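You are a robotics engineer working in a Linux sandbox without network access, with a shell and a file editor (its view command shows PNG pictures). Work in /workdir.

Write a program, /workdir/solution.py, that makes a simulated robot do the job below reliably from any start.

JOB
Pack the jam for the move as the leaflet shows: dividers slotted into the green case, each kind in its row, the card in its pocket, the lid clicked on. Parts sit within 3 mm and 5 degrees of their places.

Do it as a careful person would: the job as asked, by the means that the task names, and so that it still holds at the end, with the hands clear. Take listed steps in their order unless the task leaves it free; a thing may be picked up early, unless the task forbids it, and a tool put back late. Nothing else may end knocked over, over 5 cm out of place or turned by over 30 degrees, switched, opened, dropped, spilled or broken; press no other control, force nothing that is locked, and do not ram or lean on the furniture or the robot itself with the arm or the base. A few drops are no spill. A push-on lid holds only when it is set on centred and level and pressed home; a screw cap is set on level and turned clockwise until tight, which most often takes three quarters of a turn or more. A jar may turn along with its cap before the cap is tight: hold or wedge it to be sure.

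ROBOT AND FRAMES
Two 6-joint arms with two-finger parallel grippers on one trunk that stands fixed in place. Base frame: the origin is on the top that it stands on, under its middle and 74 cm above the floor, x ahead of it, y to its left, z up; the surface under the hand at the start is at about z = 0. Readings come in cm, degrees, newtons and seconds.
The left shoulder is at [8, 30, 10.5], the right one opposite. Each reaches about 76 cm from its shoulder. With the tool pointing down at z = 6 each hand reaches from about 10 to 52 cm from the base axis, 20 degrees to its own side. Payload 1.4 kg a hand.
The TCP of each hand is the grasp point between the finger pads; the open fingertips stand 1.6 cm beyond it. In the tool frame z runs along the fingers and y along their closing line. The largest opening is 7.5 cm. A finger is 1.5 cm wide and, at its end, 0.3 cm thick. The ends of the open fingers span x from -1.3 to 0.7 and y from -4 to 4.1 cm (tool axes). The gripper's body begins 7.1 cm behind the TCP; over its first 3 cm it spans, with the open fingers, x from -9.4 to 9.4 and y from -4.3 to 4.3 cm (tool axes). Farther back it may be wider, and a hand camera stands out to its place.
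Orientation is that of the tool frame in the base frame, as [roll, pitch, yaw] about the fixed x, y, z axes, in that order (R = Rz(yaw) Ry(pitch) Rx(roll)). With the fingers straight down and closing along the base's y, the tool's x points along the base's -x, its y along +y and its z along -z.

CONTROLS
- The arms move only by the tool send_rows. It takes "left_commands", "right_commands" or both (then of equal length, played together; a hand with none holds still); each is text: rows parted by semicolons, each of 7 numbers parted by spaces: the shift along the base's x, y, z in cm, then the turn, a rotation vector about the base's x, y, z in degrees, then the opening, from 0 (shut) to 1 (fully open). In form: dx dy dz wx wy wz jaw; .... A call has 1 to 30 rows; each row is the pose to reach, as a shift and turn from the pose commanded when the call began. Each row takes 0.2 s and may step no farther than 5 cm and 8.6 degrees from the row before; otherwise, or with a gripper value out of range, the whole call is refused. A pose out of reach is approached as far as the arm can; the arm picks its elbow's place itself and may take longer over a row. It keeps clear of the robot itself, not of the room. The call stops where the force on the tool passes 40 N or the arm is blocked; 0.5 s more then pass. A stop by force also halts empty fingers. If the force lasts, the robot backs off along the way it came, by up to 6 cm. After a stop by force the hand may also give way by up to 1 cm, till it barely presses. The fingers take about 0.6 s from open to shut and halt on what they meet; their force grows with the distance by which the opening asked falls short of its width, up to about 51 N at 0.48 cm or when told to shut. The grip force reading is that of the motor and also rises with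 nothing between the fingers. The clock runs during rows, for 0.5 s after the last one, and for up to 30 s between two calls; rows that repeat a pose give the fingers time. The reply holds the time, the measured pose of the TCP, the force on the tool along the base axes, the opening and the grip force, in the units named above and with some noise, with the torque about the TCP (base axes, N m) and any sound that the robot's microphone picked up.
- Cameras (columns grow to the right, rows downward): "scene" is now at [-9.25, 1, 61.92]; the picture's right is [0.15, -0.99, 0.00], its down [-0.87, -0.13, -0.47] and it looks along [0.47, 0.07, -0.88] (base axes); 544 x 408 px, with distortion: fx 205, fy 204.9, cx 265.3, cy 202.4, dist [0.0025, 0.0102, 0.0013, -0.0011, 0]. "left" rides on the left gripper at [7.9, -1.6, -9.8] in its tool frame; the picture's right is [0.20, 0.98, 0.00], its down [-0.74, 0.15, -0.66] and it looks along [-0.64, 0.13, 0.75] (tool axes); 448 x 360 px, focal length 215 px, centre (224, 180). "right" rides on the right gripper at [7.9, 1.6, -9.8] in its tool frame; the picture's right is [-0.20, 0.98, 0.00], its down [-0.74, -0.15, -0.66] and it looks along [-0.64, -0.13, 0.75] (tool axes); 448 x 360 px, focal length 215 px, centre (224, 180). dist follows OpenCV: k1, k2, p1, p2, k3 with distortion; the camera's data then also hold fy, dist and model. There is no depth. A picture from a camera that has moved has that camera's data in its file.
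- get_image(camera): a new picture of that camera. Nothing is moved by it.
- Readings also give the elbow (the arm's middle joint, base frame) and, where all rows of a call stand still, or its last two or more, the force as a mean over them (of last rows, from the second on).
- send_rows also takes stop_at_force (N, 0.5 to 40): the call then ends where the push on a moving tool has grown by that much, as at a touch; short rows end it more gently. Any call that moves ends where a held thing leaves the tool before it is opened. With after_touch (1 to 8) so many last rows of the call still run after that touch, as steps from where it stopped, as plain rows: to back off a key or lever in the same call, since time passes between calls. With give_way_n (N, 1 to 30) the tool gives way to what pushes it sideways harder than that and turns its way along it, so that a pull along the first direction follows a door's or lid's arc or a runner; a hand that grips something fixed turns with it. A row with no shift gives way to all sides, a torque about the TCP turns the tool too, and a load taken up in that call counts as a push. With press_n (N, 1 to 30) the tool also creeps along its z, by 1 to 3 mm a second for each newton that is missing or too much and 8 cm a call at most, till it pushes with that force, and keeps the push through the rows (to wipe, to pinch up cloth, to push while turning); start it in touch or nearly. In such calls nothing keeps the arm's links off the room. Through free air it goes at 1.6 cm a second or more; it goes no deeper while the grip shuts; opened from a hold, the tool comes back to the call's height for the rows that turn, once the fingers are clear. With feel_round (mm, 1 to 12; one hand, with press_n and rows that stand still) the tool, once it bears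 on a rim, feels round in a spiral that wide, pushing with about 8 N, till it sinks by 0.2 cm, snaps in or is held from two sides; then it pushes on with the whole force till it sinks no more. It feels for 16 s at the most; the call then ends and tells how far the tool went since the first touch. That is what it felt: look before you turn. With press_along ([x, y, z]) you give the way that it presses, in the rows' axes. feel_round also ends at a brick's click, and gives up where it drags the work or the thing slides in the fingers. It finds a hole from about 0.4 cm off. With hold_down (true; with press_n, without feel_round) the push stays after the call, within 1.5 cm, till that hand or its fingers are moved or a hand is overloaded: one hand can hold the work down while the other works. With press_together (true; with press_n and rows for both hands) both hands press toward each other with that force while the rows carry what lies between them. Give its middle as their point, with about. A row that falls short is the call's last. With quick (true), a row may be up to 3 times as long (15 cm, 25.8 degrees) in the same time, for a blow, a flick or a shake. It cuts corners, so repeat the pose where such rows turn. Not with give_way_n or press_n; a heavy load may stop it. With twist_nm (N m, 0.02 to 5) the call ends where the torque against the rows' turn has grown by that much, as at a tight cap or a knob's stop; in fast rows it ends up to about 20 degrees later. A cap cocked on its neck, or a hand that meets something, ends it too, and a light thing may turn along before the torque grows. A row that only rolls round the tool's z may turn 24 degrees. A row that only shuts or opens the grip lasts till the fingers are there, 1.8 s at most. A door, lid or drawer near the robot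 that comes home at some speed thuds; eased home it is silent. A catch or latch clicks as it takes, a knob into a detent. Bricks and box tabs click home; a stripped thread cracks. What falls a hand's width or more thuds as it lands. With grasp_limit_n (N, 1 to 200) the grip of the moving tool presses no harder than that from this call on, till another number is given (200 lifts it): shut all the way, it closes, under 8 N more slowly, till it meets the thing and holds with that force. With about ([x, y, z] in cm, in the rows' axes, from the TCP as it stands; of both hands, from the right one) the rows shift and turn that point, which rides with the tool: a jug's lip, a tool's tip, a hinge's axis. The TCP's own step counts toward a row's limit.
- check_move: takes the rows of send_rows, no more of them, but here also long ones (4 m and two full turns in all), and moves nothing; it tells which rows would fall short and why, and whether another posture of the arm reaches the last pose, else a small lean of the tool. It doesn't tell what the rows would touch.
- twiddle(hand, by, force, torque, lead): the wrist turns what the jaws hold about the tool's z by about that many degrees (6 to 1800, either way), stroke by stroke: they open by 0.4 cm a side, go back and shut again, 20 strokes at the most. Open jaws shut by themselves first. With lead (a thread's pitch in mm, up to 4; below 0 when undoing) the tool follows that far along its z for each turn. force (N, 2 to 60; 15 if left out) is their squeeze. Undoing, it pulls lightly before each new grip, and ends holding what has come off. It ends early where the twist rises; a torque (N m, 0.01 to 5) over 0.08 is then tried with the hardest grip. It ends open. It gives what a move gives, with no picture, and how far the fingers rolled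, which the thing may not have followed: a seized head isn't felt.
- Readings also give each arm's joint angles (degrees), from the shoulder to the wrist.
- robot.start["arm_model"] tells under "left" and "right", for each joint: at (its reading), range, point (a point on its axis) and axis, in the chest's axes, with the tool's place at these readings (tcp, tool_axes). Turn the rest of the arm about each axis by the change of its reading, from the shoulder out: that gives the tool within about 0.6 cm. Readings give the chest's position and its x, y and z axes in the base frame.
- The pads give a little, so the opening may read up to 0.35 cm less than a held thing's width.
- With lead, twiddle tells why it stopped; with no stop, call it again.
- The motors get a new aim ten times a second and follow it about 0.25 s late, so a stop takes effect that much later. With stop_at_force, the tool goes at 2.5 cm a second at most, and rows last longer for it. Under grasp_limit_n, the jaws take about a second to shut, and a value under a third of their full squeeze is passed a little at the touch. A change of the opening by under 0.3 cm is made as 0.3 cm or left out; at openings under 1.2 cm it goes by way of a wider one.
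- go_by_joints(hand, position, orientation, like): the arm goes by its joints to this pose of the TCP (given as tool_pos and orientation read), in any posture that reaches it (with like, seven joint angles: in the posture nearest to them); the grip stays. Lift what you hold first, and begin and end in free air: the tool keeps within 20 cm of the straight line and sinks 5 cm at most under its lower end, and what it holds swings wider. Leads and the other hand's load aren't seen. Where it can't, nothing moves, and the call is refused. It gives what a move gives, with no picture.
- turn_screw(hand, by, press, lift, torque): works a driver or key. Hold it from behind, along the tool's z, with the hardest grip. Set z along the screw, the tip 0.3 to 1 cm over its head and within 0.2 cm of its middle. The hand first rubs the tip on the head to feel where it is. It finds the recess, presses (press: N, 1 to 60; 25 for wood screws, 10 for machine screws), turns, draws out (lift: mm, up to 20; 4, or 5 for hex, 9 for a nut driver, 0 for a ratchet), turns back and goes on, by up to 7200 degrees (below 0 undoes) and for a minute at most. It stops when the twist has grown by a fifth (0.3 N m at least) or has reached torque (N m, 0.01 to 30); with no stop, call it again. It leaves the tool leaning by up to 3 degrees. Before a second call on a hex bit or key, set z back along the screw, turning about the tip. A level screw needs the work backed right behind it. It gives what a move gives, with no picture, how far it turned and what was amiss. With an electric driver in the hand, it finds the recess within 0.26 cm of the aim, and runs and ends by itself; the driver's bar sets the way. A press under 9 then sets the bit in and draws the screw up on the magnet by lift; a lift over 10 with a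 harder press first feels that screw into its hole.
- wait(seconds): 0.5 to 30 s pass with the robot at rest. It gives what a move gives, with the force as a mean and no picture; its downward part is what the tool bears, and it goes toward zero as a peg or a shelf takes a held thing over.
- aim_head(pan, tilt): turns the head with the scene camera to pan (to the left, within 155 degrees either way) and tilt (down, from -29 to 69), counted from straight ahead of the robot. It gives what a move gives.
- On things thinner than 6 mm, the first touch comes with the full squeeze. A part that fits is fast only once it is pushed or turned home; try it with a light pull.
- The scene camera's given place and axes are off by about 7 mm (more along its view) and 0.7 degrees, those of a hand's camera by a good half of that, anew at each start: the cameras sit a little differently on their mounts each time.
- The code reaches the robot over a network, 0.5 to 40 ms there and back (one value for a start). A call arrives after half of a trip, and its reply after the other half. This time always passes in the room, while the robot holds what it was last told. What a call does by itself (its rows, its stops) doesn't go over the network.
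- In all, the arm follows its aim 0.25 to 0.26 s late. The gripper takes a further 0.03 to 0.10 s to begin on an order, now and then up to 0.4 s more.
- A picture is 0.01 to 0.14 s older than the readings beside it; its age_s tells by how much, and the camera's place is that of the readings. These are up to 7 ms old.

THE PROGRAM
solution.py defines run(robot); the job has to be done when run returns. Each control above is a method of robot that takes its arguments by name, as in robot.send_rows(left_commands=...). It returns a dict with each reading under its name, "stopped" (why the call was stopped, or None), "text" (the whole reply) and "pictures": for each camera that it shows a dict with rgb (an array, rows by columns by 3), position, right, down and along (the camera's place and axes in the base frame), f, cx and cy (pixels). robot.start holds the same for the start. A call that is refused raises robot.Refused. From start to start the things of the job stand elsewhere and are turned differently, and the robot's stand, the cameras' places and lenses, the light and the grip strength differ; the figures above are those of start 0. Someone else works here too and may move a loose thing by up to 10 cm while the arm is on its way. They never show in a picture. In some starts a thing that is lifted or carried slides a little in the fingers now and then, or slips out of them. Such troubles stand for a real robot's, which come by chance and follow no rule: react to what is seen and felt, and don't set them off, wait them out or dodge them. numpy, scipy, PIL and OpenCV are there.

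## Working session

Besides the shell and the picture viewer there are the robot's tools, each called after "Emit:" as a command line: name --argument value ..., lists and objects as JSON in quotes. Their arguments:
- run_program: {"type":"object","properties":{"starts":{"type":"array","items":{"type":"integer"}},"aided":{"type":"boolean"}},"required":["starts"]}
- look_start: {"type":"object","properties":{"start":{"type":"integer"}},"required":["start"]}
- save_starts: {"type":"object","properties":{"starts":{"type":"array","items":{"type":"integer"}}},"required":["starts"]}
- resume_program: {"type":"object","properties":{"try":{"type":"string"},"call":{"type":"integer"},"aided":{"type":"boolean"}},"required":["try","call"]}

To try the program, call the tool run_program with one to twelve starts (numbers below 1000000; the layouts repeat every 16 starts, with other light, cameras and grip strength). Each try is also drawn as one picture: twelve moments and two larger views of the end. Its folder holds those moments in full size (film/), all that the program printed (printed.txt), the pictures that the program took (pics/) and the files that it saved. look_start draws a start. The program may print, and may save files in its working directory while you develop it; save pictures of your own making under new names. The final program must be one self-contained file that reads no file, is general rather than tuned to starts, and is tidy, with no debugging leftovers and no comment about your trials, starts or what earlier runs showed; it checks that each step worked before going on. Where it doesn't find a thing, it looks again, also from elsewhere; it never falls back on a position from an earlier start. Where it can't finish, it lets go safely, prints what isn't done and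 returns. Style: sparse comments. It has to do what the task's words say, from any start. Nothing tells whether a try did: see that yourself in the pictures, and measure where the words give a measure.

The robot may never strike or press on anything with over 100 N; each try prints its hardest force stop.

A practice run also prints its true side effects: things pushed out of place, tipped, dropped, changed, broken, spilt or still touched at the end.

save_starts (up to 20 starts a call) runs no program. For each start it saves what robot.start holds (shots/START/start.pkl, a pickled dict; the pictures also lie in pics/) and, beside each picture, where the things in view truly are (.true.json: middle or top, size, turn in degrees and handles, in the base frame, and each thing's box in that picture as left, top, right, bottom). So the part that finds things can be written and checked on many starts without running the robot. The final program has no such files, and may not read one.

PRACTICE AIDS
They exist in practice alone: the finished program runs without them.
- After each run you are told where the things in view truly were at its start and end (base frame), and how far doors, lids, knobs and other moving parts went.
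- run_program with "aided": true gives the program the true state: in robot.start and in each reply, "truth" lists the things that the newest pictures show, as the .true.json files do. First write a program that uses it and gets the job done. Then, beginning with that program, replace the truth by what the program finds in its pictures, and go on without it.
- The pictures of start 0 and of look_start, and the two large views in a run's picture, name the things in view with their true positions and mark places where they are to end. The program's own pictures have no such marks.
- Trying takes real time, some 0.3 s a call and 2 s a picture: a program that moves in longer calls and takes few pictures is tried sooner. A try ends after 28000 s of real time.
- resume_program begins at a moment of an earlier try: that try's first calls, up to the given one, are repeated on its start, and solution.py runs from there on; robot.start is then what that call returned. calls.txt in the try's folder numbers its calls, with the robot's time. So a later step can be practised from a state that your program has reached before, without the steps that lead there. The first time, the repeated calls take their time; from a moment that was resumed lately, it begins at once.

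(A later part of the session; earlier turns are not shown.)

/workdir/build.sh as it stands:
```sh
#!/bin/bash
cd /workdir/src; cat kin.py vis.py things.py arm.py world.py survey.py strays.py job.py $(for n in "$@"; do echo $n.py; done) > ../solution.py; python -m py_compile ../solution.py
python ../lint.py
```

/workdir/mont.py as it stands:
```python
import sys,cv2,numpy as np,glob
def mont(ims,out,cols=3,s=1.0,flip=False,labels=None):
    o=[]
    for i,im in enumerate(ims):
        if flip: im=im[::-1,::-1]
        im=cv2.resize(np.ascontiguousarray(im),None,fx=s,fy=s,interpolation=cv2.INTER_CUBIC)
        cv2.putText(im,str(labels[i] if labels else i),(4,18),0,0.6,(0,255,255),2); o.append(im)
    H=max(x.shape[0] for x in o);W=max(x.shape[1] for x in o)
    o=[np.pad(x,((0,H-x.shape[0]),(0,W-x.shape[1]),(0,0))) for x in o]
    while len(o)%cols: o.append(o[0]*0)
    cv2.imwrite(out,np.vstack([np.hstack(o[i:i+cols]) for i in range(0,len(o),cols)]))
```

```bash
cd /workdir && cat src/survey.py
```

```text
    # The scene camera

    def scene_pictures(self):
        pictures = []
        for pan in (50, -50, 0):
            self.note(self.robot.aim_head(pan=pan, tilt=58))
            pictures.append(self.picture('scene'))
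            pictures[-1].T = pictures[-1].T @ self.head
            self.mask_arms(pictures[-1])
        return pictures

    def mask_arms(self, pic):
        cube = np.array([(x, y, z) for x in (-1, 1) for y in (-1, 1) for z in (-1, 1)]) * 0.75
        pieces = [([UP * 2], 5), ([UP * 2, (-10, 0, 35)], 2.5)]
        for arm in self.arms:
            hand, radii, links, thickness = arm.spheres(arm.q, arm.width)
            pieces += [([arm.chain.base + UP * 3, links[0]], thickness), (links[:5], thickness),
                       (links[5:10], thickness), ([links[9], hand[radii.argmax()]], thickness), (hand, 2)]
        for centres, radius in pieces:
            points = apply(inv(pic.T), (np.array(centres)[:, None] + cube * radius).reshape(-1, 3))
            if points[:, 2].min() > 3:
                pic.hide(points, 1)

    def table_grid(self, step):
        x, y = np.meshgrid(np.arange(*self.DEPTH, step), np.arange(-90, 90, step), indexing='ij')
        return np.stack([x, y, 0 * x], -1)

    def plan_view(self, pictures, key, grid):
        """A colour at the grid's points: the mean of the pictures that show them, else nan."""
        total = count = 0
        for pic in pictures:
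            uv = pic.pixels(grid)
            seen = pic.shows(uv)
            total, count = total + key(pic.sample(uv)) * seen, count + seen
        return np.where(count > 0, total / np.maximum(count, 1), np.nan)

    def find_table(self, pictures):
        """Its sides are where the wood ends; the leaflet's foot is a straight step from wood to pale card."""
        grid = self.table_grid(0.5)
        wood = np.nan_to_num(self.plan_view(pictures, lambda c: ramp(chroma(c)[1], -0.13, -0.22), grid), nan=0.5)
        across = cv2.blur(wood, (80, 1))
        step = cv2.blur(np.roll(across, 3, 0) - np.roll(across, -3, 0), (1, 3))
        i, j = np.unravel_index(np.where(np.abs(grid[..., 0] - 48) < 13, step, -1).argmax(), step.shape)
        sides = np.convolve(wood[i + 4:i + 16].mean(0), np.r_[[1] * 10, [-1] * 89, [1] * 10], 'same')
        j = np.where(np.abs(np.arange(len(sides)) - j) < 40, sides, -np.inf).argmax()
        self.leaflet = grid[i, j, 0] - 0.5, grid[i, j, 1], 23.0
        tint, span = self.plan_view(pictures, lambda c: chroma(c)[1], grid), 2 * self.WIDTH
        step = np.clip(np.nan_to_num(tint[:, 6:] - tint[:, :-6]), -0.12, 0.12).mean(0)
        self.sides = grid[0, 3 + (step[span:] - step[:-span]).argmax(), 1] + np.array([0, self.WIDTH])

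    def on_table(self, points, margin=0.0):
        limits = np.c_[self.DEPTH, self.sides]
        return ((points[..., :2] > limits[0] + margin) & (points[..., :2] < limits[1] - margin)).all(-1)

    def in_the_open(self, pic, points):
        """Whether points are over the table and not behind the leaflet."""
        x, y, half = self.leaflet
        foot = pic.on_plane(pic.pixels(points), 0.0)
        behind = (points[..., 0] > x - 2) & (np.abs(points[..., 1] - y) < half - 3 + 0.15 * (foot[..., 0] - x))
        return self.on_table(points) & ~behind

    def seeds(self, pictures, key, height, size):
        grid = self.table_grid(0.5) + UP * height
        amount = np.nan_to_num(self.plan_view(pictures, key, grid)) * self.in_the_open(pictures[-1], grid)
        amount = cv2.GaussianBlur(amount, (0, 0), size)
        for _ in range(3):
            point = grid.reshape(-1, 3)[amount.argmax()]
            amount *= norm(grid - point) > 8
            yield point[:2]

    def without_known(self, pictures):
        """The pictures with everything masked that has been accounted for."""
        pictures = [copy.deepcopy(pic) for pic in pictures]
        for pic in pictures:
            for thing in self.present():
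                points = apply(inv(pic.T) @ thing.T, np.vstack([skin(block) for block in thing.bulk]))
                if points[:, 2].min() > 10 and thing is not self.rack:
                    pic.hide(points, 1)
        return pictures

    def best_view(self, pictures, thing):
        views = [p.pixels(apply(thing.T, thing.skin)) for p in pictures]
        return pictures[np.argmax([p.shows(uv, 10).sum() - norm(uv - p.centre).mean() / 300
                                   for p, uv in zip(pictures, views)])]

    def hidden(self, pictures, thing):
        pic = self.best_view(pictures, thing)
        return pic.shows(pic.pixels(apply(thing.T, thing.skin))).mean() < 0.9

    def gone(self, pictures, thing):
        pic = self.best_view(pictures, thing)
        score = self.search(pic, thing, thing.T, 1.5, 0.3, (-3, 0, 3))[0]
        return score < self.MARKS[thing.name][-1] and not self.hidden(pictures, thing)

    def seek(self, pictures, thing):
        """Finds an upright thing where its colour shows, or near where it was last."""
        key, height, size, period, enough = self.MARKS[thing.name]
        last, turns, best = thing.T, np.arange(0, period, 7.5), (enough, None)
        pictures = self.without_known(pictures)
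        seeds = list(self.seeds(pictures, key, height, size))
        if thing.seen:
            seeds += [last[:2, 3] + (x, y) for x in (-8, 0, 8) for y in (-8, 0, 8)]
            turns = heading(last) + np.arange(-45, 46, 7.5)
        for seed in seeds:
            thing.stand(flat(*seed), (1, 1, 4))
            pic = self.best_view(pictures, thing)
            spot = self.search(pic, thing, thing.T, 4.2, 0.6, turns, 30)[1]
            score, spot = self.search(pic, thing, spot, 0.9, 0.3, np.arange(-6, 7, 2), 30)
            if score > best[0]:
                best = score, spot @ flat(*self.scene_fit(pic, thing, spot).x)
        thing.stand(last if best[1] is None else best[1], (0.7, 0.7, 3))
        thing.known = best[1] is not None
        thing.seen |= thing.known

    def scene_fit(self, pic, thing, spot):
        def place(y):
            return inv(pic.T) @ spot @ flat(*y)

        return Fit(pic, lambda y, _: self.outlines(pic, thing, place(y)), place, np.diag([0.3, 0.3, 16]), (3, 2))

    def pocket_evidence(self, pic):
        """For each side of the case, how much green shows where a pocket would stand out."""
        pocket = np.array([(x, y, z) for x in range(-3, 4) for y, z in ((-10.6, 2.8), (-10.5, 1.5), (-10.2, 2.9))])
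        T, evidence = inv(pic.T) @ self.case.T, np.zeros(4)
        for side in range(4):
            uv = pic.project(apply(T @ flat(0, 0, 90 * side), pocket))
            bare = np.isinf(self.case.shapes[0].depth(T @ flat(0, 0, 90 * side + 180), pic.rays(uv)))
            evidence[side] = ((green(pic.sample(uv[:, None])[:, 0]) - 0.55) * (bare & pic.shows(uv))).sum()
        return evidence

    def turn_to_pocket(self, evidence):
        self.pocket = self.pocket + evidence
        self.belief.x[self.case.slot[2]] += 90 * self.pocket.argmax()
        self.pocket = np.roll(self.pocket, -self.pocket.argmax())

    def calibrate_head(self, pictures):
        """How the scene camera sits on the head, from the case as the hands have measured it."""
        x, prior = np.zeros(6), np.diag([0.7, 0.7, 1.2, 0.7, 0.7, 0.7]) ** 2
        for pic in pictures:
            def place(y):
                return inv(pic.T @ twist(x + y)) @ self.case.T

            fit = Fit(pic, lambda y, _: self.outlines(pic, self.case, place(y)), place, prior, (10, 6, 3, 2))
            if fit.share > 0.5:
                x, prior = x + fit.x, fit.cov + np.diag([0.1] * 3 + [0.15] * 3) ** 2
        return twist(x)

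    def cap_scores(self, pic, key, grid):
        """How much each point looks like the middle of a cap that ends on its far side."""
        image = key(pic.rgb).astype(np.float32)
        away = (grid - pic.T[:3, 3]) * [1, 1, 0]
        away /= norm(away)[..., None] + 1e-6
        side = np.cross(UP, away)

        def ring(radius, angles):
            uv = [pic.pixels(grid + radius * (np.cos(a) * away + np.sin(a) * side)) for a in np.radians(angles)]
            seen = np.array([pic.shows(u) for u in uv])
            total = (np.array([pic.sample(u, image) for u in uv]) * seen).sum(0)
            return total / np.maximum(seen.sum(0), 1), seen.mean(0)

        inside, seen = ring(1.65, range(0, 360, 30))
        outside, seen_outside = ring(2.85, range(-100, 101, 25))
        return (0.8 * inside + 0.2 * ring(0, [0])[0] - outside) * (seen > 0.7) * (seen_outside > 0.6)

    def find_jars(self, pictures):
        grid = self.table_grid(0.4) + UP * JAR_TOP
        allowed = self.in_the_open(pictures[-1], grid)
        for thing in [self.case] + self.plates:
            if thing in self.present():
                allowed &= distance(grid - UP * 4.5, thing.T, thing.bulk[0]) > 1.5
        for name, key in KINDS.items():
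            score = np.max([self.cap_scores(pic, key, grid) for pic in pictures], 0) * allowed
            for jar in sorted((j for j in self.jars if j.name == name and not j.carrier), key=lambda j: not j.seen):
                if not jar.seen and score.max() > 0.75:
                    jar.stand(flat(*grid.reshape(-1, 3)[score.argmax(), :2]), (0.8, 0.8, 1))
                    jar.seen = True
                away = norm(grid[..., :2] - jar.xy)
                if jar.known and not self.hidden(pictures, jar) and (score * (away < 2)).max() < 0.5:
                    jar.lose()
                score *= (away > 4.4) | (not jar.known)

    def find_case(self, pictures):
        self.seek(pictures, self.case)
        if self.case.known:
            self.turn_to_pocket(sum(self.pocket_evidence(pic) for pic in pictures))

    def survey(self, pictures):
        """Checks the things that are known and seeks those that must be upright."""
        stocked = any(plate.carrier is self.rack for plate in self.plates)
        for thing in [self.case] + [self.rack] * stocked + [self.lid] * (not self.lid.carrier):
            if thing.known and self.gone(pictures, thing):
                thing.lose()
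            if not (thing.known or thing is self.lid and thing.seen):
                self.seek(pictures, thing)
        self.find_jars(pictures[-3:])
        self.find_jars(pictures)
        for thing in self.jars:
            if not thing.seen:
                self.seek(pictures, thing)
```

```bash
cd /workdir && cp -r src old/src_039 && ./build.sh && wc -l solution.py && grep -n "truth\|open(\|pickle\|print(" solution.py; ls shots | tr '\n' ' '; cat dev.py | head -60
```

```text
ATTR? w sum 288
2261 solution.py
1107:    def in_the_open(self, pic, points):
1116:        amount = np.nan_to_num(self.plan_view(pictures, key, grid)) * self.in_the_open(pictures[-1], grid)
1219:        allowed = self.in_the_open(pictures[-1], grid)
1317:        clutter = (~world.in_the_open(pic, foot - [1.5, 0, 0]) | ~world.on_table(foot, 1.5)
2259:        print('Stopped: %s. Not in place: %s.' % (trouble, ', '.join(missing)))
0 1 10 11 12 13 14 15 16 17 18 19 2 20 21 22 23 24 25 26 27 28 29 3 30 31 32 33 34 35 36 37 38 39 4 40 41 42 43 44 45 46 47 48 49 5 50 51 52 53 54 55 6 7 8 9 import pickle, json, glob, sys, numpy as np, cv2
from mont import mont
np.set_printoptions(precision=2,suppress=True,linewidth=170)
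def load(*names):
    g={}
    exec(compile(''.join(open(f'/workdir/src/{n}.py').read() for n in names),'src','exec'),g)
    return g
def gam(x,g=0.7): return (255*(np.clip(x,0,255)/255.)**g).astype(np.uint8)
def canvas(pic,s=2): return cv2.resize(gam(pic.rgb[:,:,::-1]),None,fx=s,fy=s,interpolation=cv2.INTER_CUBIC)
def dots(im,uv,col,s=2,r=1):
    for p in np.asarray(uv).reshape(-1,2):
        if np.abs(p).max()<5000: cv2.circle(im,tuple(np.rint(((p+0.5)*s-0.5)*16).astype(int)),int(r*16),col,-1,cv2.LINE_AA,4)
def logs(run):
    L=[l for f in sorted(glob.glob(f'/workdir/runs/{run}/log??.pkl')) for l in pickle.load(open(f,'rb'))]
    return L
def mkpic(g,l):
    p=g['Picture'].__new__(g['Picture']); p.__dict__.update(l['pic']); p.rgb=cv2.imdecode(p.rgb,1).astype(np.float32); p.hidden=cv2.imdecode(p.hidden,0); p.arm=None; return p
def mkworld(g,l=None,start=0):
    class Rb: pass
    Rb.start=pickle.load(open(f'/workdir/shots/{start}/start.pkl','rb')); w=g['Packer'](Rb())
    if l:
        s=l['state']; w.belief.x=s['x'].copy(); w.leaflet=s['leaflet']; w.sides=s.get('sides',w.sides); by={'case':w.case,'rack':w.rack,'left':w.arms[0],'right':w.arms[1],None:None,'table':g['Table']}
        for a,(q,wd,m,sl) in zip(w.arms,s['arms']): a.q,a.width,a.mount,a.slack=q,wd,m,sl
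        for t,(k,T,c,loc,*fl) in zip(w.things,s["things"]):
            t.known,t.seen,t.carrier,t.local=k,k,by[c],loc
            if c in('left','right'): by[c].held=t
    return w
```

Emit:
run_program --starts '[56,57,58,59,60,61,62,63,64,65]'

```text
start 56: the program ran to its end; ended at 874 s after 637 calls; force stops 0; side effects: none; picture: runs/039_start56/film.png
truly, at the start (base frame, cm): jam case middle [33.5, -8.2, 2.6], turned -91.0 degrees; white divider middle [30.6, -22.4, 3.0], turned 175.0 degrees; blue divider middle [30.1, -28.3, 3.0], turned 175.0 degrees; white divider middle [30.3, -25.4, 3.0], turned 175.0 degrees; blue divider middle [29.8, -31.3, 3.0], turned 175.0 degrees; fragile card middle [29.6, -34.3, 4.2], turned 175.0 degrees; cherry jam jar middle [35.5, 17.4, 3.4], turned 116.0 degrees; cherry jam jar middle [56.5, 13.6, 3.4], turned 75.0 degrees; cherry jam jar middle [44.8, 25.9, 3.4], turned 110.0 degrees; peach jam jar middle [49.8, 36.1, 3.4], turned -23.0 degrees; peach jam jar middle [27.9, 17.5, 3.4], turned 5.0 degrees; peach jam jar middle [32.9, 29.8, 3.4], turned 142.0 degrees; fig jam jar middle [18.8, 21.1, 3.4], turned 33.0 degrees; fig jam jar middle [15.8, -1.0, 3.4], turned -81.0 degrees; fig jam jar middle [20.4, 11.3, 3.4], turned 154.0 degrees; clear lid middle [36.7, -52.7, 2.8], turned -138.0 degrees
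truly, at the end (base frame, cm): jam case middle [33.6, -8.2, 2.6], turned -91.0 degrees; white divider middle [37.1, -8.1, 2.6], turned -91.0 degrees; blue divider middle [34.1, -11.1, 2.6], turned 179.0 degrees; white divider middle [31.2, -8.1, 2.6], turned -90.0 degrees; blue divider middle [34.2, -5.2, 2.6], turned 180.0 degrees; fragile card middle [23.9, -8.0, 3.8], turned -91.0 degrees; cherry jam jar middle [39.9, -8.3, 3.8], turned 87.0 degrees; cherry jam jar middle [40.0, -14.0, 3.8], turned 90.0 degrees; cherry jam jar middle [40.0, -2.2, 3.8], turned 65.0 degrees; peach jam jar middle [34.1, -8.1, 3.8], turned -83.0 degrees; peach jam jar middle [34.0, -14.1, 3.8], turned -23.0 degrees; peach jam jar middle [34.1, -2.2, 3.8], turned 97.0 degrees; fig jam jar middle [28.0, -14.0, 3.8], turned 3.0 degrees; fig jam jar middle [28.3, -8.1, 3.8], turned -125.0 degrees; fig jam jar middle [28.2, -2.2, 3.8], turned 154.0 degrees; clear lid middle [34.2, -8.2, 7.2], turned -91.0 degrees

start 57: the program ran to its end; ended at 792 s after 596 calls; force stops 0; side effects: none; picture: runs/039_start57/film.png
truly, at the start (base frame, cm): jam case middle [36.2, 22.2, 2.6], turned -179.0 degrees; white divider middle [32.3, 6.7, 3.0], turned 179.0 degrees; blue divider middle [32.2, 0.7, 3.0], turned 179.0 degrees; white divider middle [32.3, 3.7, 3.0], turned 179.0 degrees; blue divider middle [32.2, -2.3, 3.0], turned 179.0 degrees; fragile card middle [32.1, -5.3, 4.2], turned 179.0 degrees; cherry jam jar middle [6.7, 51.1, 3.4], turned -83.0 degrees; cherry jam jar middle [21.9, 49.2, 3.4], turned -166.0 degrees; cherry jam jar middle [29.2, 38.7, 3.4], turned 117.0 degrees; peach jam jar middle [19.8, 61.2, 3.4], turned 120.0 degrees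; peach jam jar middle [21.6, 24.6, 3.4], turned -96.0 degrees; peach jam jar middle [52.2, 51.1, 3.4], turned 56.0 degrees; fig jam jar middle [41.7, 39.2, 3.4], turned -94.0 degrees; fig jam jar middle [34.6, 47.5, 3.4], turned 158.0 degrees; fig jam jar middle [33.0, 57.9, 3.4], turned -118.0 degrees; clear lid middle [44.7, -22.8, 2.8], turned -47.0 degrees
truly, at the end (base frame, cm): jam case middle [36.2, 22.2, 2.6], turned -179.0 degrees; white divider middle [36.3, 18.7, 2.6], turned -179.0 degrees; blue divider middle [33.2, 21.6, 2.6], turned 91.0 degrees; white divider middle [36.1, 24.6, 2.6], turned -179.0 degrees; blue divider middle [39.1, 21.7, 2.6], turned 91.0 degrees; fragile card middle [36.0, 31.8, 3.8], turned -179.0 degrees; cherry jam jar middle [30.4, 15.7, 3.8], turned 142.0 degrees; cherry jam jar middle [36.3, 15.8, 3.8], turned 92.0 degrees; cherry jam jar middle [42.2, 15.8, 3.8], turned 44.0 degrees; peach jam jar middle [30.3, 21.6, 3.8], turned 2.0 degrees; peach jam jar middle [36.0, 21.7, 3.8], turned -154.0 degrees; peach jam jar middle [42.1, 21.8, 3.8], turned -2.0 degrees; fig jam jar middle [42.0, 27.6, 3.8], turned -63.0 degrees; fig jam jar middle [30.2, 27.5, 3.8], turned 100.0 degrees; fig jam jar middle [36.0, 27.6, 3.8], turned -116.0 degrees; clear lid middle [36.2, 21.6, 7.2], turned -179.0 degrees

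start 58: the program ran to its end; ended at 781 s after 597 calls; force stops 0; side effects: none; picture: runs/039_start58/film.png
truly, at the start (base frame, cm): jam case middle [32.9, 1.8, 2.6], turned 103.0 degrees; white divider middle [33.0, -13.0, 3.0], turned -180.0 degrees; blue divider middle [33.0, -19.0, 3.0], turned 180.0 degrees; white divider middle [33.0, -16.0, 3.0], turned -180.0 degrees; blue divider middle [33.0, -22.0, 3.0], turned 180.0 degrees; fragile card middle [33.0, -25.0, 4.2], turned -180.0 degrees; cherry jam jar middle [32.0, 39.7, 3.4], turned -57.0 degrees; cherry jam jar middle [32.0, 18.7, 3.4], turned 175.0 degrees; cherry jam jar middle [42.7, 27.7, 3.4], turned 70.0 degrees; peach jam jar middle [30.3, 51.8, 3.4], turned -38.0 degrees; peach jam jar middle [23.0, 34.8, 3.4], turned 106.0 degrees; peach jam jar middle [43.2, 40.8, 3.4], turned -105.0 degrees; fig jam jar middle [13.8, 18.7, 3.4], turned 156.0 degrees; fig jam jar middle [33.0, 28.5, 3.4], turned -121.0 degrees; fig jam jar middle [24.9, 20.4, 3.4], turned -6.0 degrees; clear lid middle [44.3, -43.1, 2.8], turned -144.0 degrees
truly, at the end (base frame, cm): jam case middle [32.9, 1.8, 2.6], turned 103.0 degrees; white divider middle [29.4, 1.1, 2.6], turned -77.0 degrees; blue divider middle [31.6, 4.6, 2.6], turned -168.0 degrees; white divider middle [35.1, 2.3, 2.6], turned -77.0 degrees; blue divider middle [32.9, -1.1, 2.6], turned -167.0 degrees; fragile card middle [42.3, 3.9, 3.8], turned -77.0 degrees; cherry jam jar middle [25.3, 6.3, 3.8], turned -103.0 degrees; cherry jam jar middle [27.8, -5.3, 3.8], turned 144.0 degrees; cherry jam jar middle [26.6, 0.5, 3.8], turned 9.0 degrees; peach jam jar middle [32.2, 1.8, 3.8], turned -114.0 degrees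; peach jam jar middle [33.5, -4.0, 3.8], turned 30.0 degrees; peach jam jar middle [31.0, 7.5, 3.8], turned -150.0 degrees; fig jam jar middle [39.2, -2.7, 3.8], turned 155.0 degrees; fig jam jar middle [36.7, 8.7, 3.8], turned -151.0 degrees; fig jam jar middle [38.0, 3.0, 3.8], turned -22.0 degrees; clear lid middle [32.3, 1.7, 7.2], turned -77.0 degrees

start 59: the program ran to its end; ended at 791 s after 587 calls; force stops 0; side effects: none; picture: runs/039_start59/film.png
truly, at the start (base frame, cm): jam case middle [33.3, -6.6, 2.6], turned -89.0 degrees; white divider middle [23.4, -24.2, 3.0], turned -151.0 degrees; blue divider middle [26.3, -29.4, 3.0], turned -151.0 degrees; white divider middle [24.8, -26.8, 3.0], turned -151.0 degrees; blue divider middle [27.7, -32.0, 3.0], turned -151.0 degrees; fragile card middle [29.2, -34.6, 4.2], turned -151.0 degrees; cherry jam jar middle [36.4, 12.1, 3.4], turned -40.0 degrees; cherry jam jar middle [14.9, 24.0, 3.4], turned -59.0 degrees; cherry jam jar middle [20.2, 11.1, 3.4], turned -88.0 degrees; peach jam jar middle [60.4, 21.9, 3.4], turned 152.0 degrees; peach jam jar middle [42.1, 37.3, 3.4], turned -63.0 degrees; peach jam jar middle [13.1, 14.8, 3.4], turned 89.0 degrees; fig jam jar middle [46.5, 18.2, 3.4], turned 43.0 degrees; fig jam jar middle [15.6, -12.4, 3.4], turned -104.0 degrees; fig jam jar middle [10.1, -3.3, 3.4], turned 77.0 degrees; clear lid middle [41.5, -52.1, 2.8], turned -19.0 degrees
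truly, at the end (base frame, cm): jam case middle [33.3, -6.6, 2.6], turned -89.0 degrees; white divider middle [36.9, -6.6, 2.6], turned -88.0 degrees; blue divider middle [34.0, -9.6, 2.6], turned -178.0 degrees; white divider middle [31.0, -6.7, 2.6], turned -89.0 degrees; blue divider middle [33.9, -3.7, 2.6], turned -178.0 degrees; fragile card middle [23.7, -7.0, 3.8], turned -88.0 degrees; cherry jam jar middle [39.7, -0.6, 3.8], turned -52.0 degrees; cherry jam jar middle [39.9, -12.5, 3.8], turned -116.0 degrees; cherry jam jar middle [39.8, -6.5, 3.8], turned -131.0 degrees; peach jam jar middle [34.1, -12.4, 3.8], turned 124.0 degrees; peach jam jar middle [33.7, -0.6, 3.8], turned -122.0 degrees; peach jam jar middle [33.8, -6.6, 3.8], turned 46.0 degrees; fig jam jar middle [27.9, -0.9, 3.8], turned 15.0 degrees; fig jam jar middle [27.9, -6.8, 3.8], turned -116.0 degrees; fig jam jar middle [28.1, -12.7, 3.8], turned 50.0 degrees; clear lid middle [33.9, -6.6, 7.2], turned 92.0 degrees

start 60: the program ran to its end; ended at 944 s after 657 calls; force stops 0; side effects: none; picture: runs/039_start60/film.png
truly, at the start (base frame, cm): jam case middle [30.8, -1.0, 2.6], turned -1.0 degrees; white divider middle [23.4, -15.0, 3.0], turned 175.0 degrees; blue divider middle [22.9, -20.9, 3.0], turned 175.0 degrees; white divider middle [23.2, -17.9, 3.0], turned 175.0 degrees; blue divider middle [22.6, -23.9, 3.0], turned 175.0 degrees; fragile card middle [22.3, -26.9, 4.2], turned 175.0 degrees; cherry jam jar middle [29.4, 21.0, 3.4], turned 129.0 degrees; cherry jam jar middle [18.3, 18.6, 3.4], turned -166.0 degrees; cherry jam jar middle [34.5, 29.4, 3.4], turned -64.0 degrees; peach jam jar middle [43.7, 29.7, 3.4], turned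 -126.0 degrees; peach jam jar middle [19.9, 26.3, 3.4], turned 78.0 degrees; peach jam jar middle [33.5, 38.4, 3.4], turned -8.0 degrees; fig jam jar middle [24.5, 48.6, 3.4], turned 90.0 degrees; fig jam jar middle [37.3, 48.9, 3.4], turned -77.0 degrees; clear lid middle [42.5, -41.5, 2.8], turned -13.0 degrees; slotted block middle [22.9, -20.9, 1.1], turned -95.0 degrees
truly, at the end (base frame, cm): jam case middle [36.6, -0.9, 2.6], turned -1.0 degrees; white divider middle [36.7, 2.6, 2.6], turned 179.0 degrees; blue divider middle [39.6, -0.4, 2.6], turned -91.0 degrees; white divider middle [36.5, -3.3, 2.6], turned 179.0 degrees; blue divider middle [33.7, -0.3, 2.6], turned -92.0 degrees; fragile card middle [36.5, -10.6, 3.8], turned 179.0 degrees; cherry jam jar middle [30.9, 5.8, 3.8], turned 98.0 degrees; cherry jam jar middle [42.6, 5.3, 3.8], turned 163.0 degrees; cherry jam jar middle [36.7, 5.5, 3.8], turned -110.0 degrees; peach jam jar middle [36.6, -0.4, 3.8], turned -171.0 degrees; peach jam jar middle [42.5, -0.4, 3.8], turned -58.0 degrees; peach jam jar middle [30.7, -0.1, 3.8], turned -69.0 degrees; fig jam jar middle [30.6, -6.0, 3.8], turned 0.0 degrees; fig jam jar middle [42.4, -6.3, 3.8], turned 74.0 degrees; fig jam jar middle [36.5, -6.1, 3.8], turned -152.0 degrees; clear lid middle [36.6, -0.3, 7.2], turned -1.0 degrees

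start 61: the program ran to its end; ended at 806 s after 606 calls; force stops 0; side effects: none; picture: runs/039_start61/film.png
truly, at the start (base frame, cm): jam case middle [23.0, 1.8, 2.6], turned -179.0 degrees; white divider middle [36.1, -18.1, 3.0], turned -180.0 degrees; blue divider middle [36.1, -24.1, 3.0], turned -180.0 degrees; white divider middle [36.1, -21.1, 3.0], turned -180.0 degrees; blue divider middle [36.1, -27.1, 3.0], turned -180.0 degrees; fragile card middle [36.1, -30.1, 4.2], turned -180.0 degrees; cherry jam jar middle [20.5, 45.5, 3.4], turned -51.0 degrees; cherry jam jar middle [47.3, 11.1, 3.4], turned 60.0 degrees; cherry jam jar middle [40.0, 2.7, 3.4], turned -90.0 degrees; peach jam jar middle [23.5, 35.9, 3.4], turned -107.0 degrees; peach jam jar middle [36.4, 26.4, 3.4], turned -161.0 degrees; peach jam jar middle [35.9, 16.8, 3.4], turned 93.0 degrees; fig jam jar middle [46.9, 32.8, 3.4], turned 133.0 degrees; fig jam jar middle [35.1, 35.5, 3.4], turned -20.0 degrees; fig jam jar middle [20.2, 23.5, 3.4], turned 130.0 degrees; clear lid middle [43.9, -47.1, 2.8], turned -86.0 degrees
truly, at the end (base frame, cm): jam case middle [23.0, 1.8, 2.6], turned -179.0 degrees; white divider middle [23.1, -1.7, 2.6], turned -179.0 degrees; blue divider middle [20.1, 1.2, 2.6], turned -89.0 degrees; white divider middle [22.9, 4.1, 2.6], turned -179.0 degrees; blue divider middle [26.0, 1.2, 2.6], turned -89.0 degrees; fragile card middle [22.9, 11.4, 3.8], turned 1.0 degrees; cherry jam jar middle [23.2, -4.6, 3.8], turned -170.0 degrees; cherry jam jar middle [17.3, -4.8, 3.8], turned 31.0 degrees; cherry jam jar middle [29.1, -4.5, 3.8], turned -104.0 degrees; peach jam jar middle [17.2, 1.1, 3.8], turned 164.0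 degrees; peach jam jar middle [23.0, 1.2, 3.8], turned 141.0 degrees; peach jam jar middle [29.0, 1.4, 3.8], turned 65.0 degrees; fig jam jar middle [28.9, 7.2, 3.8], turned 74.0 degrees; fig jam jar middle [22.9, 7.2, 3.8], turned -94.0 degrees; fig jam jar middle [17.0, 7.0, 3.8], turned 57.0 degrees; clear lid middle [23.0, 1.2, 7.2], turned 1.0 degrees

start 62: the program ran to its end; ended at 820 s after 609 calls; force stops 0; side effects: none; picture: runs/039_start62/film.png
truly, at the start (base frame, cm): jam case middle [33.4, 7.0, 2.6], turned -90.0 degrees; white divider middle [34.3, -7.7, 3.0], turned -162.0 degrees; blue divider middle [36.1, -13.4, 3.0], turned -162.0 degrees; white divider middle [35.2, -10.6, 3.0], turned -162.0 degrees; blue divider middle [37.0, -16.3, 3.0], turned -162.0 degrees; fragile card middle [37.9, -19.1, 4.2], turned -162.0 degrees; cherry jam jar middle [9.6, 16.9, 3.4], turned 102.0 degrees; cherry jam jar middle [22.0, 26.7, 3.4], turned -81.0 degrees; cherry jam jar middle [46.9, 32.0, 3.4], turned 24.0 degrees; peach jam jar middle [19.3, 54.4, 3.4], turned -94.0 degrees; peach jam jar middle [38.1, 23.9, 3.4], turned -127.0 degrees; peach jam jar middle [38.4, 43.2, 3.4], turned 165.0 degrees; fig jam jar middle [46.5, 21.5, 3.4], turned 158.0 degrees; fig jam jar middle [21.0, 35.7, 3.4], turned -29.0 degrees; clear lid middle [28.2, -35.2, 2.8], turned -96.0 degrees; slotted block middle [36.1, -13.4, 1.1], turned -72.0 degrees
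truly, at the end (base frame, cm): jam case middle [33.4, 7.0, 2.6], turned -90.0 degrees; white divider middle [36.9, 7.0, 2.6], turned -90.0 degrees; blue divider middle [34.0, 4.0, 2.6], turned -180.0 degrees; white divider middle [31.0, 7.0, 2.6], turned -90.0 degrees; blue divider middle [34.0, 9.9, 2.6], turned -180.0 degrees; fragile card middle [23.7, 6.9, 3.8], turned -90.0 degrees; cherry jam jar middle [39.9, 1.2, 3.8], turned 56.0 degrees; cherry jam jar middle [39.8, 12.9, 3.8], turned -142.0 degrees; cherry jam jar middle [39.9, 7.0, 3.8], turned -6.0 degrees; peach jam jar middle [34.1, 7.0, 3.8], turned 175.0 degrees; peach jam jar middle [33.9, 13.0, 3.8], turned -171.0 degrees; peach jam jar middle [34.0, 1.2, 3.8], turned 104.0 degrees; fig jam jar middle [28.1, 13.0, 3.8], turned 112.0 degrees; fig jam jar middle [28.1, 1.2, 3.8], turned -120.0 degrees; fig jam jar middle [28.0, 7.0, 3.8], turned -147.0 degrees; clear lid middle [34.0, 7.0, 7.2], turned 90.0 degrees

start 63: the program ran to its end; ended at 856 s after 641 calls; force stops 0; side effects: none; picture: runs/039_start63/film.png
truly, at the start (base frame, cm): jam case middle [36.0, 2.5, 2.6], turned -105.0 degrees; white divider middle [37.6, -13.8, 3.0], turned 173.0 degrees; blue divider middle [36.9, -19.8, 3.0], turned 173.0 degrees; white divider middle [37.3, -16.8, 3.0], turned 173.0 degrees; blue divider middle [36.5, -22.7, 3.0], turned 173.0 degrees; fragile card middle [36.2, -25.7, 4.2], turned 173.0 degrees; cherry jam jar middle [17.5, 2.9, 3.4], turned 113.0 degrees; cherry jam jar middle [37.2, 39.7, 3.4], turned -3.0 degrees; peach jam jar middle [42.6, 19.8, 3.4], turned 165.0 degrees; peach jam jar middle [42.1, 28.3, 3.4], turned 162.0 degrees; peach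 jam jar middle [38.9, 48.5, 3.4], turned 147.0 degrees; fig jam jar middle [14.4, 17.0, 3.4], turned 89.0 degrees; fig jam jar middle [20.3, 31.6, 3.4], turned 20.0 degrees; fig jam jar middle [29.0, 23.9, 3.4], turned -33.0 degrees; clear lid middle [43.0, -42.2, 2.8], turned -66.0 degrees; slotted block middle [36.9, -19.8, 1.1], turned -97.0 degrees
truly, at the end (base frame, cm): jam case middle [36.0, 2.5, 2.6], turned -105.0 degrees; white divider middle [39.4, 1.5, 2.6], turned -105.0 degrees; blue divider middle [35.8, -0.5, 2.6], turned 164.0 degrees; white divider middle [33.8, 3.1, 2.6], turned -105.0 degrees; blue divider middle [37.3, 5.1, 2.6], turned -15.0 degrees; fragile card middle [26.8, 5.1, 3.8], turned -105.0 degrees; cherry jam jar middle [43.8, 6.5, 3.8], turned 56.0 degrees; cherry jam jar middle [40.6, -4.9, 3.8], turned 81.0 degrees; cherry jam jar middle [42.2, 0.7, 3.8], turned -63.0 degrees; peach jam jar middle [35.1, -3.3, 3.8], turned 119.0 degrees; peach jam jar middle [38.2, 8.0, 3.8], turned 101.0 degrees; peach jam jar middle [36.6, 2.3, 3.8], turned 71.0 degrees; fig jam jar middle [32.5, 9.7, 3.8], turned 57.0 degrees; fig jam jar middle [29.4, -1.7, 3.8], turned -87.0 degrees; fig jam jar middle [30.8, 4.0, 3.8], turned -64.0 degrees; clear lid middle [36.6, 2.3, 7.2], turned 74.0 degrees

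start 64: the program ran to its end; ended at 680 s after 515 calls; force stops 0; side effects: none; picture: runs/039_start64/film.png
truly, at the start (base frame, cm): jam case middle [27.1, 15.1, 2.6], turned -90.0 degrees; white divider middle [36.7, -4.5, 3.0], turned 155.0 degrees; blue divider middle [34.2, -9.9, 3.0], turned 155.0 degrees; white divider middle [35.4, -7.2, 3.0], turned 155.0 degrees; blue divider middle [32.9, -12.7, 3.0], turned 155.0 degrees; fragile card middle [31.6, -15.4, 4.2], turned 155.0 degrees; cherry jam jar middle [24.1, 32.4, 3.4], turned -98.0 degrees; cherry jam jar middle [43.3, 37.4, 3.4], turned 53.0 degrees; peach jam jar middle [34.2, 34.0, 3.4], turned -115.0 degrees; peach jam jar middle [14.2, 47.1, 3.4], turned -55.0 degrees; peach jam jar middle [34.7, 46.8, 3.4], turned -75.0 degrees; fig jam jar middle [0.3, 18.0, 3.4], turned -115.0 degrees; fig jam jar middle [25.7, 54.9, 3.4], turned 25.0 degrees; fig jam jar middle [10.9, 9.5, 3.4], turned -38.0 degrees; clear lid middle [27.7, -33.6, 2.8], turned -169.0 degrees; slotted block middle [34.2, -9.9, 1.1], turned -115.0 degrees
truly, at the end (base frame, cm): jam case middle [27.1, 15.1, 2.6], turned -90.0 degrees; white divider middle [30.6, 15.1, 2.6], turned 90.0 degrees; blue divider middle [27.7, 12.1, 2.6], turned -180.0 degrees; white divider middle [24.7, 15.0, 2.6], turned 90.0 degrees; blue divider middle [27.6, 18.0, 2.6], turned -180.0 degrees; fragile card middle [17.5, 15.0, 3.8], turned -89.0 degrees; cherry jam jar middle [33.6, 9.2, 3.8], turned -174.0 degrees; cherry jam jar middle [33.5, 15.2, 3.8], turned 93.0 degrees; cherry jam jar middle [33.5, 20.9, 3.8], turned -6.0 degrees; peach jam jar middle [27.7, 15.1, 3.8], turned -160.0 degrees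; peach jam jar middle [27.6, 21.1, 3.8], turned -175.0 degrees; peach jam jar middle [27.8, 9.1, 3.8], turned -149.0 degrees; fig jam jar middle [21.7, 20.9, 3.8], turned -56.0 degrees; fig jam jar middle [21.7, 15.1, 3.8], turned -65.0 degrees; fig jam jar middle [21.8, 9.2, 3.8], turned -9.0 degrees; clear lid middle [27.7, 15.1, 7.2], turned -90.0 degrees

start 65: the program ran to its end; ended at 885 s after 632 calls; force stops 0; side effects: none; picture: runs/039_start65/film.png
truly, at the start (base frame, cm): jam case middle [35.5, -16.2, 2.6], turned -90.0 degrees; white divider middle [28.3, -30.8, 3.0], turned -178.0 degrees; blue divider middle [28.5, -36.8, 3.0], turned -178.0 degrees; white divider middle [28.4, -33.8, 3.0], turned -178.0 degrees; blue divider middle [28.6, -39.8, 3.0], turned -178.0 degrees; fragile card middle [28.7, -42.8, 4.2], turned -178.0 degrees; cherry jam jar middle [38.1, -0.1, 3.4], turned -13.0 degrees; cherry jam jar middle [18.0, -21.1, 3.4], turned 46.0 degrees; cherry jam jar middle [29.0, 7.3, 3.4], turned 109.0 degrees; peach jam jar middle [43.3, 15.8, 3.4], turned -120.0 degrees; peach jam jar middle [21.5, 30.2, 3.4], turned -65.0 degrees; peach jam jar middle [8.3, 12.3, 3.4], turned -13.0 degrees; fig jam jar middle [46.0, 5.5, 3.4], turned -18.0 degrees; fig jam jar middle [58.1, 12.4, 3.4], turned 179.0 degrees; fig jam jar middle [20.6, -13.1, 3.4], turned -95.0 degrees; clear lid middle [37.4, -62.9, 2.8], turned 140.0 degrees
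truly, at the end (base frame, cm): jam case middle [35.5, -16.2, 2.6], turned -90.0 degrees; white divider middle [39.0, -16.2, 2.6], turned -90.0 degrees; blue divider middle [36.2, -19.2, 2.6], turned -180.0 degrees; white divider middle [33.1, -16.2, 2.6], turned -90.0 degrees; blue divider middle [36.0, -13.3, 2.6], turned 180.0 degrees; fragile card middle [25.9, -16.3, 3.8], turned -90.0 degrees; cherry jam jar middle [41.9, -10.4, 3.8], turned -14.0 degrees; cherry jam jar middle [41.9, -22.1, 3.8], turned 75.0 degrees; cherry jam jar middle [42.0, -16.2, 3.8], turned 79.0 degrees; peach jam jar middle [36.1, -10.3, 3.8], turned -135.0 degrees; peach jam jar middle [36.1, -22.2, 3.8], turned 129.0 degrees; peach jam jar middle [36.1, -16.1, 3.8], turned -43.0 degrees; fig jam jar middle [30.2, -10.4, 3.8], turned -49.0 degrees; fig jam jar middle [30.2, -22.1, 3.8], turned 104.0 degrees; fig jam jar middle [30.2, -16.3, 3.8], turned -95.0 degrees; clear lid middle [36.1, -16.2, 7.2], turned -90.0 degrees
```

```bash
cd /workdir; ls runs/039_start60 runs/039_start60/film | head -40; for s in 56 57 58 59 60 61 62 63 64 65; do echo "== $s: $(cat runs/039_start$s/printed.txt | head -3)"; done; tail -5 runs/039_start60/calls.txt | cut -c1-200; du -sh runs; df -h . | tail -1
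```

```text
runs/039_start60:
calls.txt
film
film.png
pics
printed.txt
solution.py

runs/039_start60/film:
00_0s.png
01_37s.png
02_74s.png
03_118s.png
04_166s.png
05_263s.png
06_364s.png
07_507s.png
08_542s.png
09_679s.png
10_795s.png
11_944s.png
== 56: 
== 57: 
== 58: 
== 59: 
== 60: 
== 61: 
== 62: 
== 63: 
== 64: 
== 65: 
653 935.3 s send_rows
654 936.7 s send_rows
655 936.7 s get_image
656 941.4 s send_rows
657 944.3 s send_rows
9.9G	runs
/dev/vda        252G   12G   70G  15% /
```

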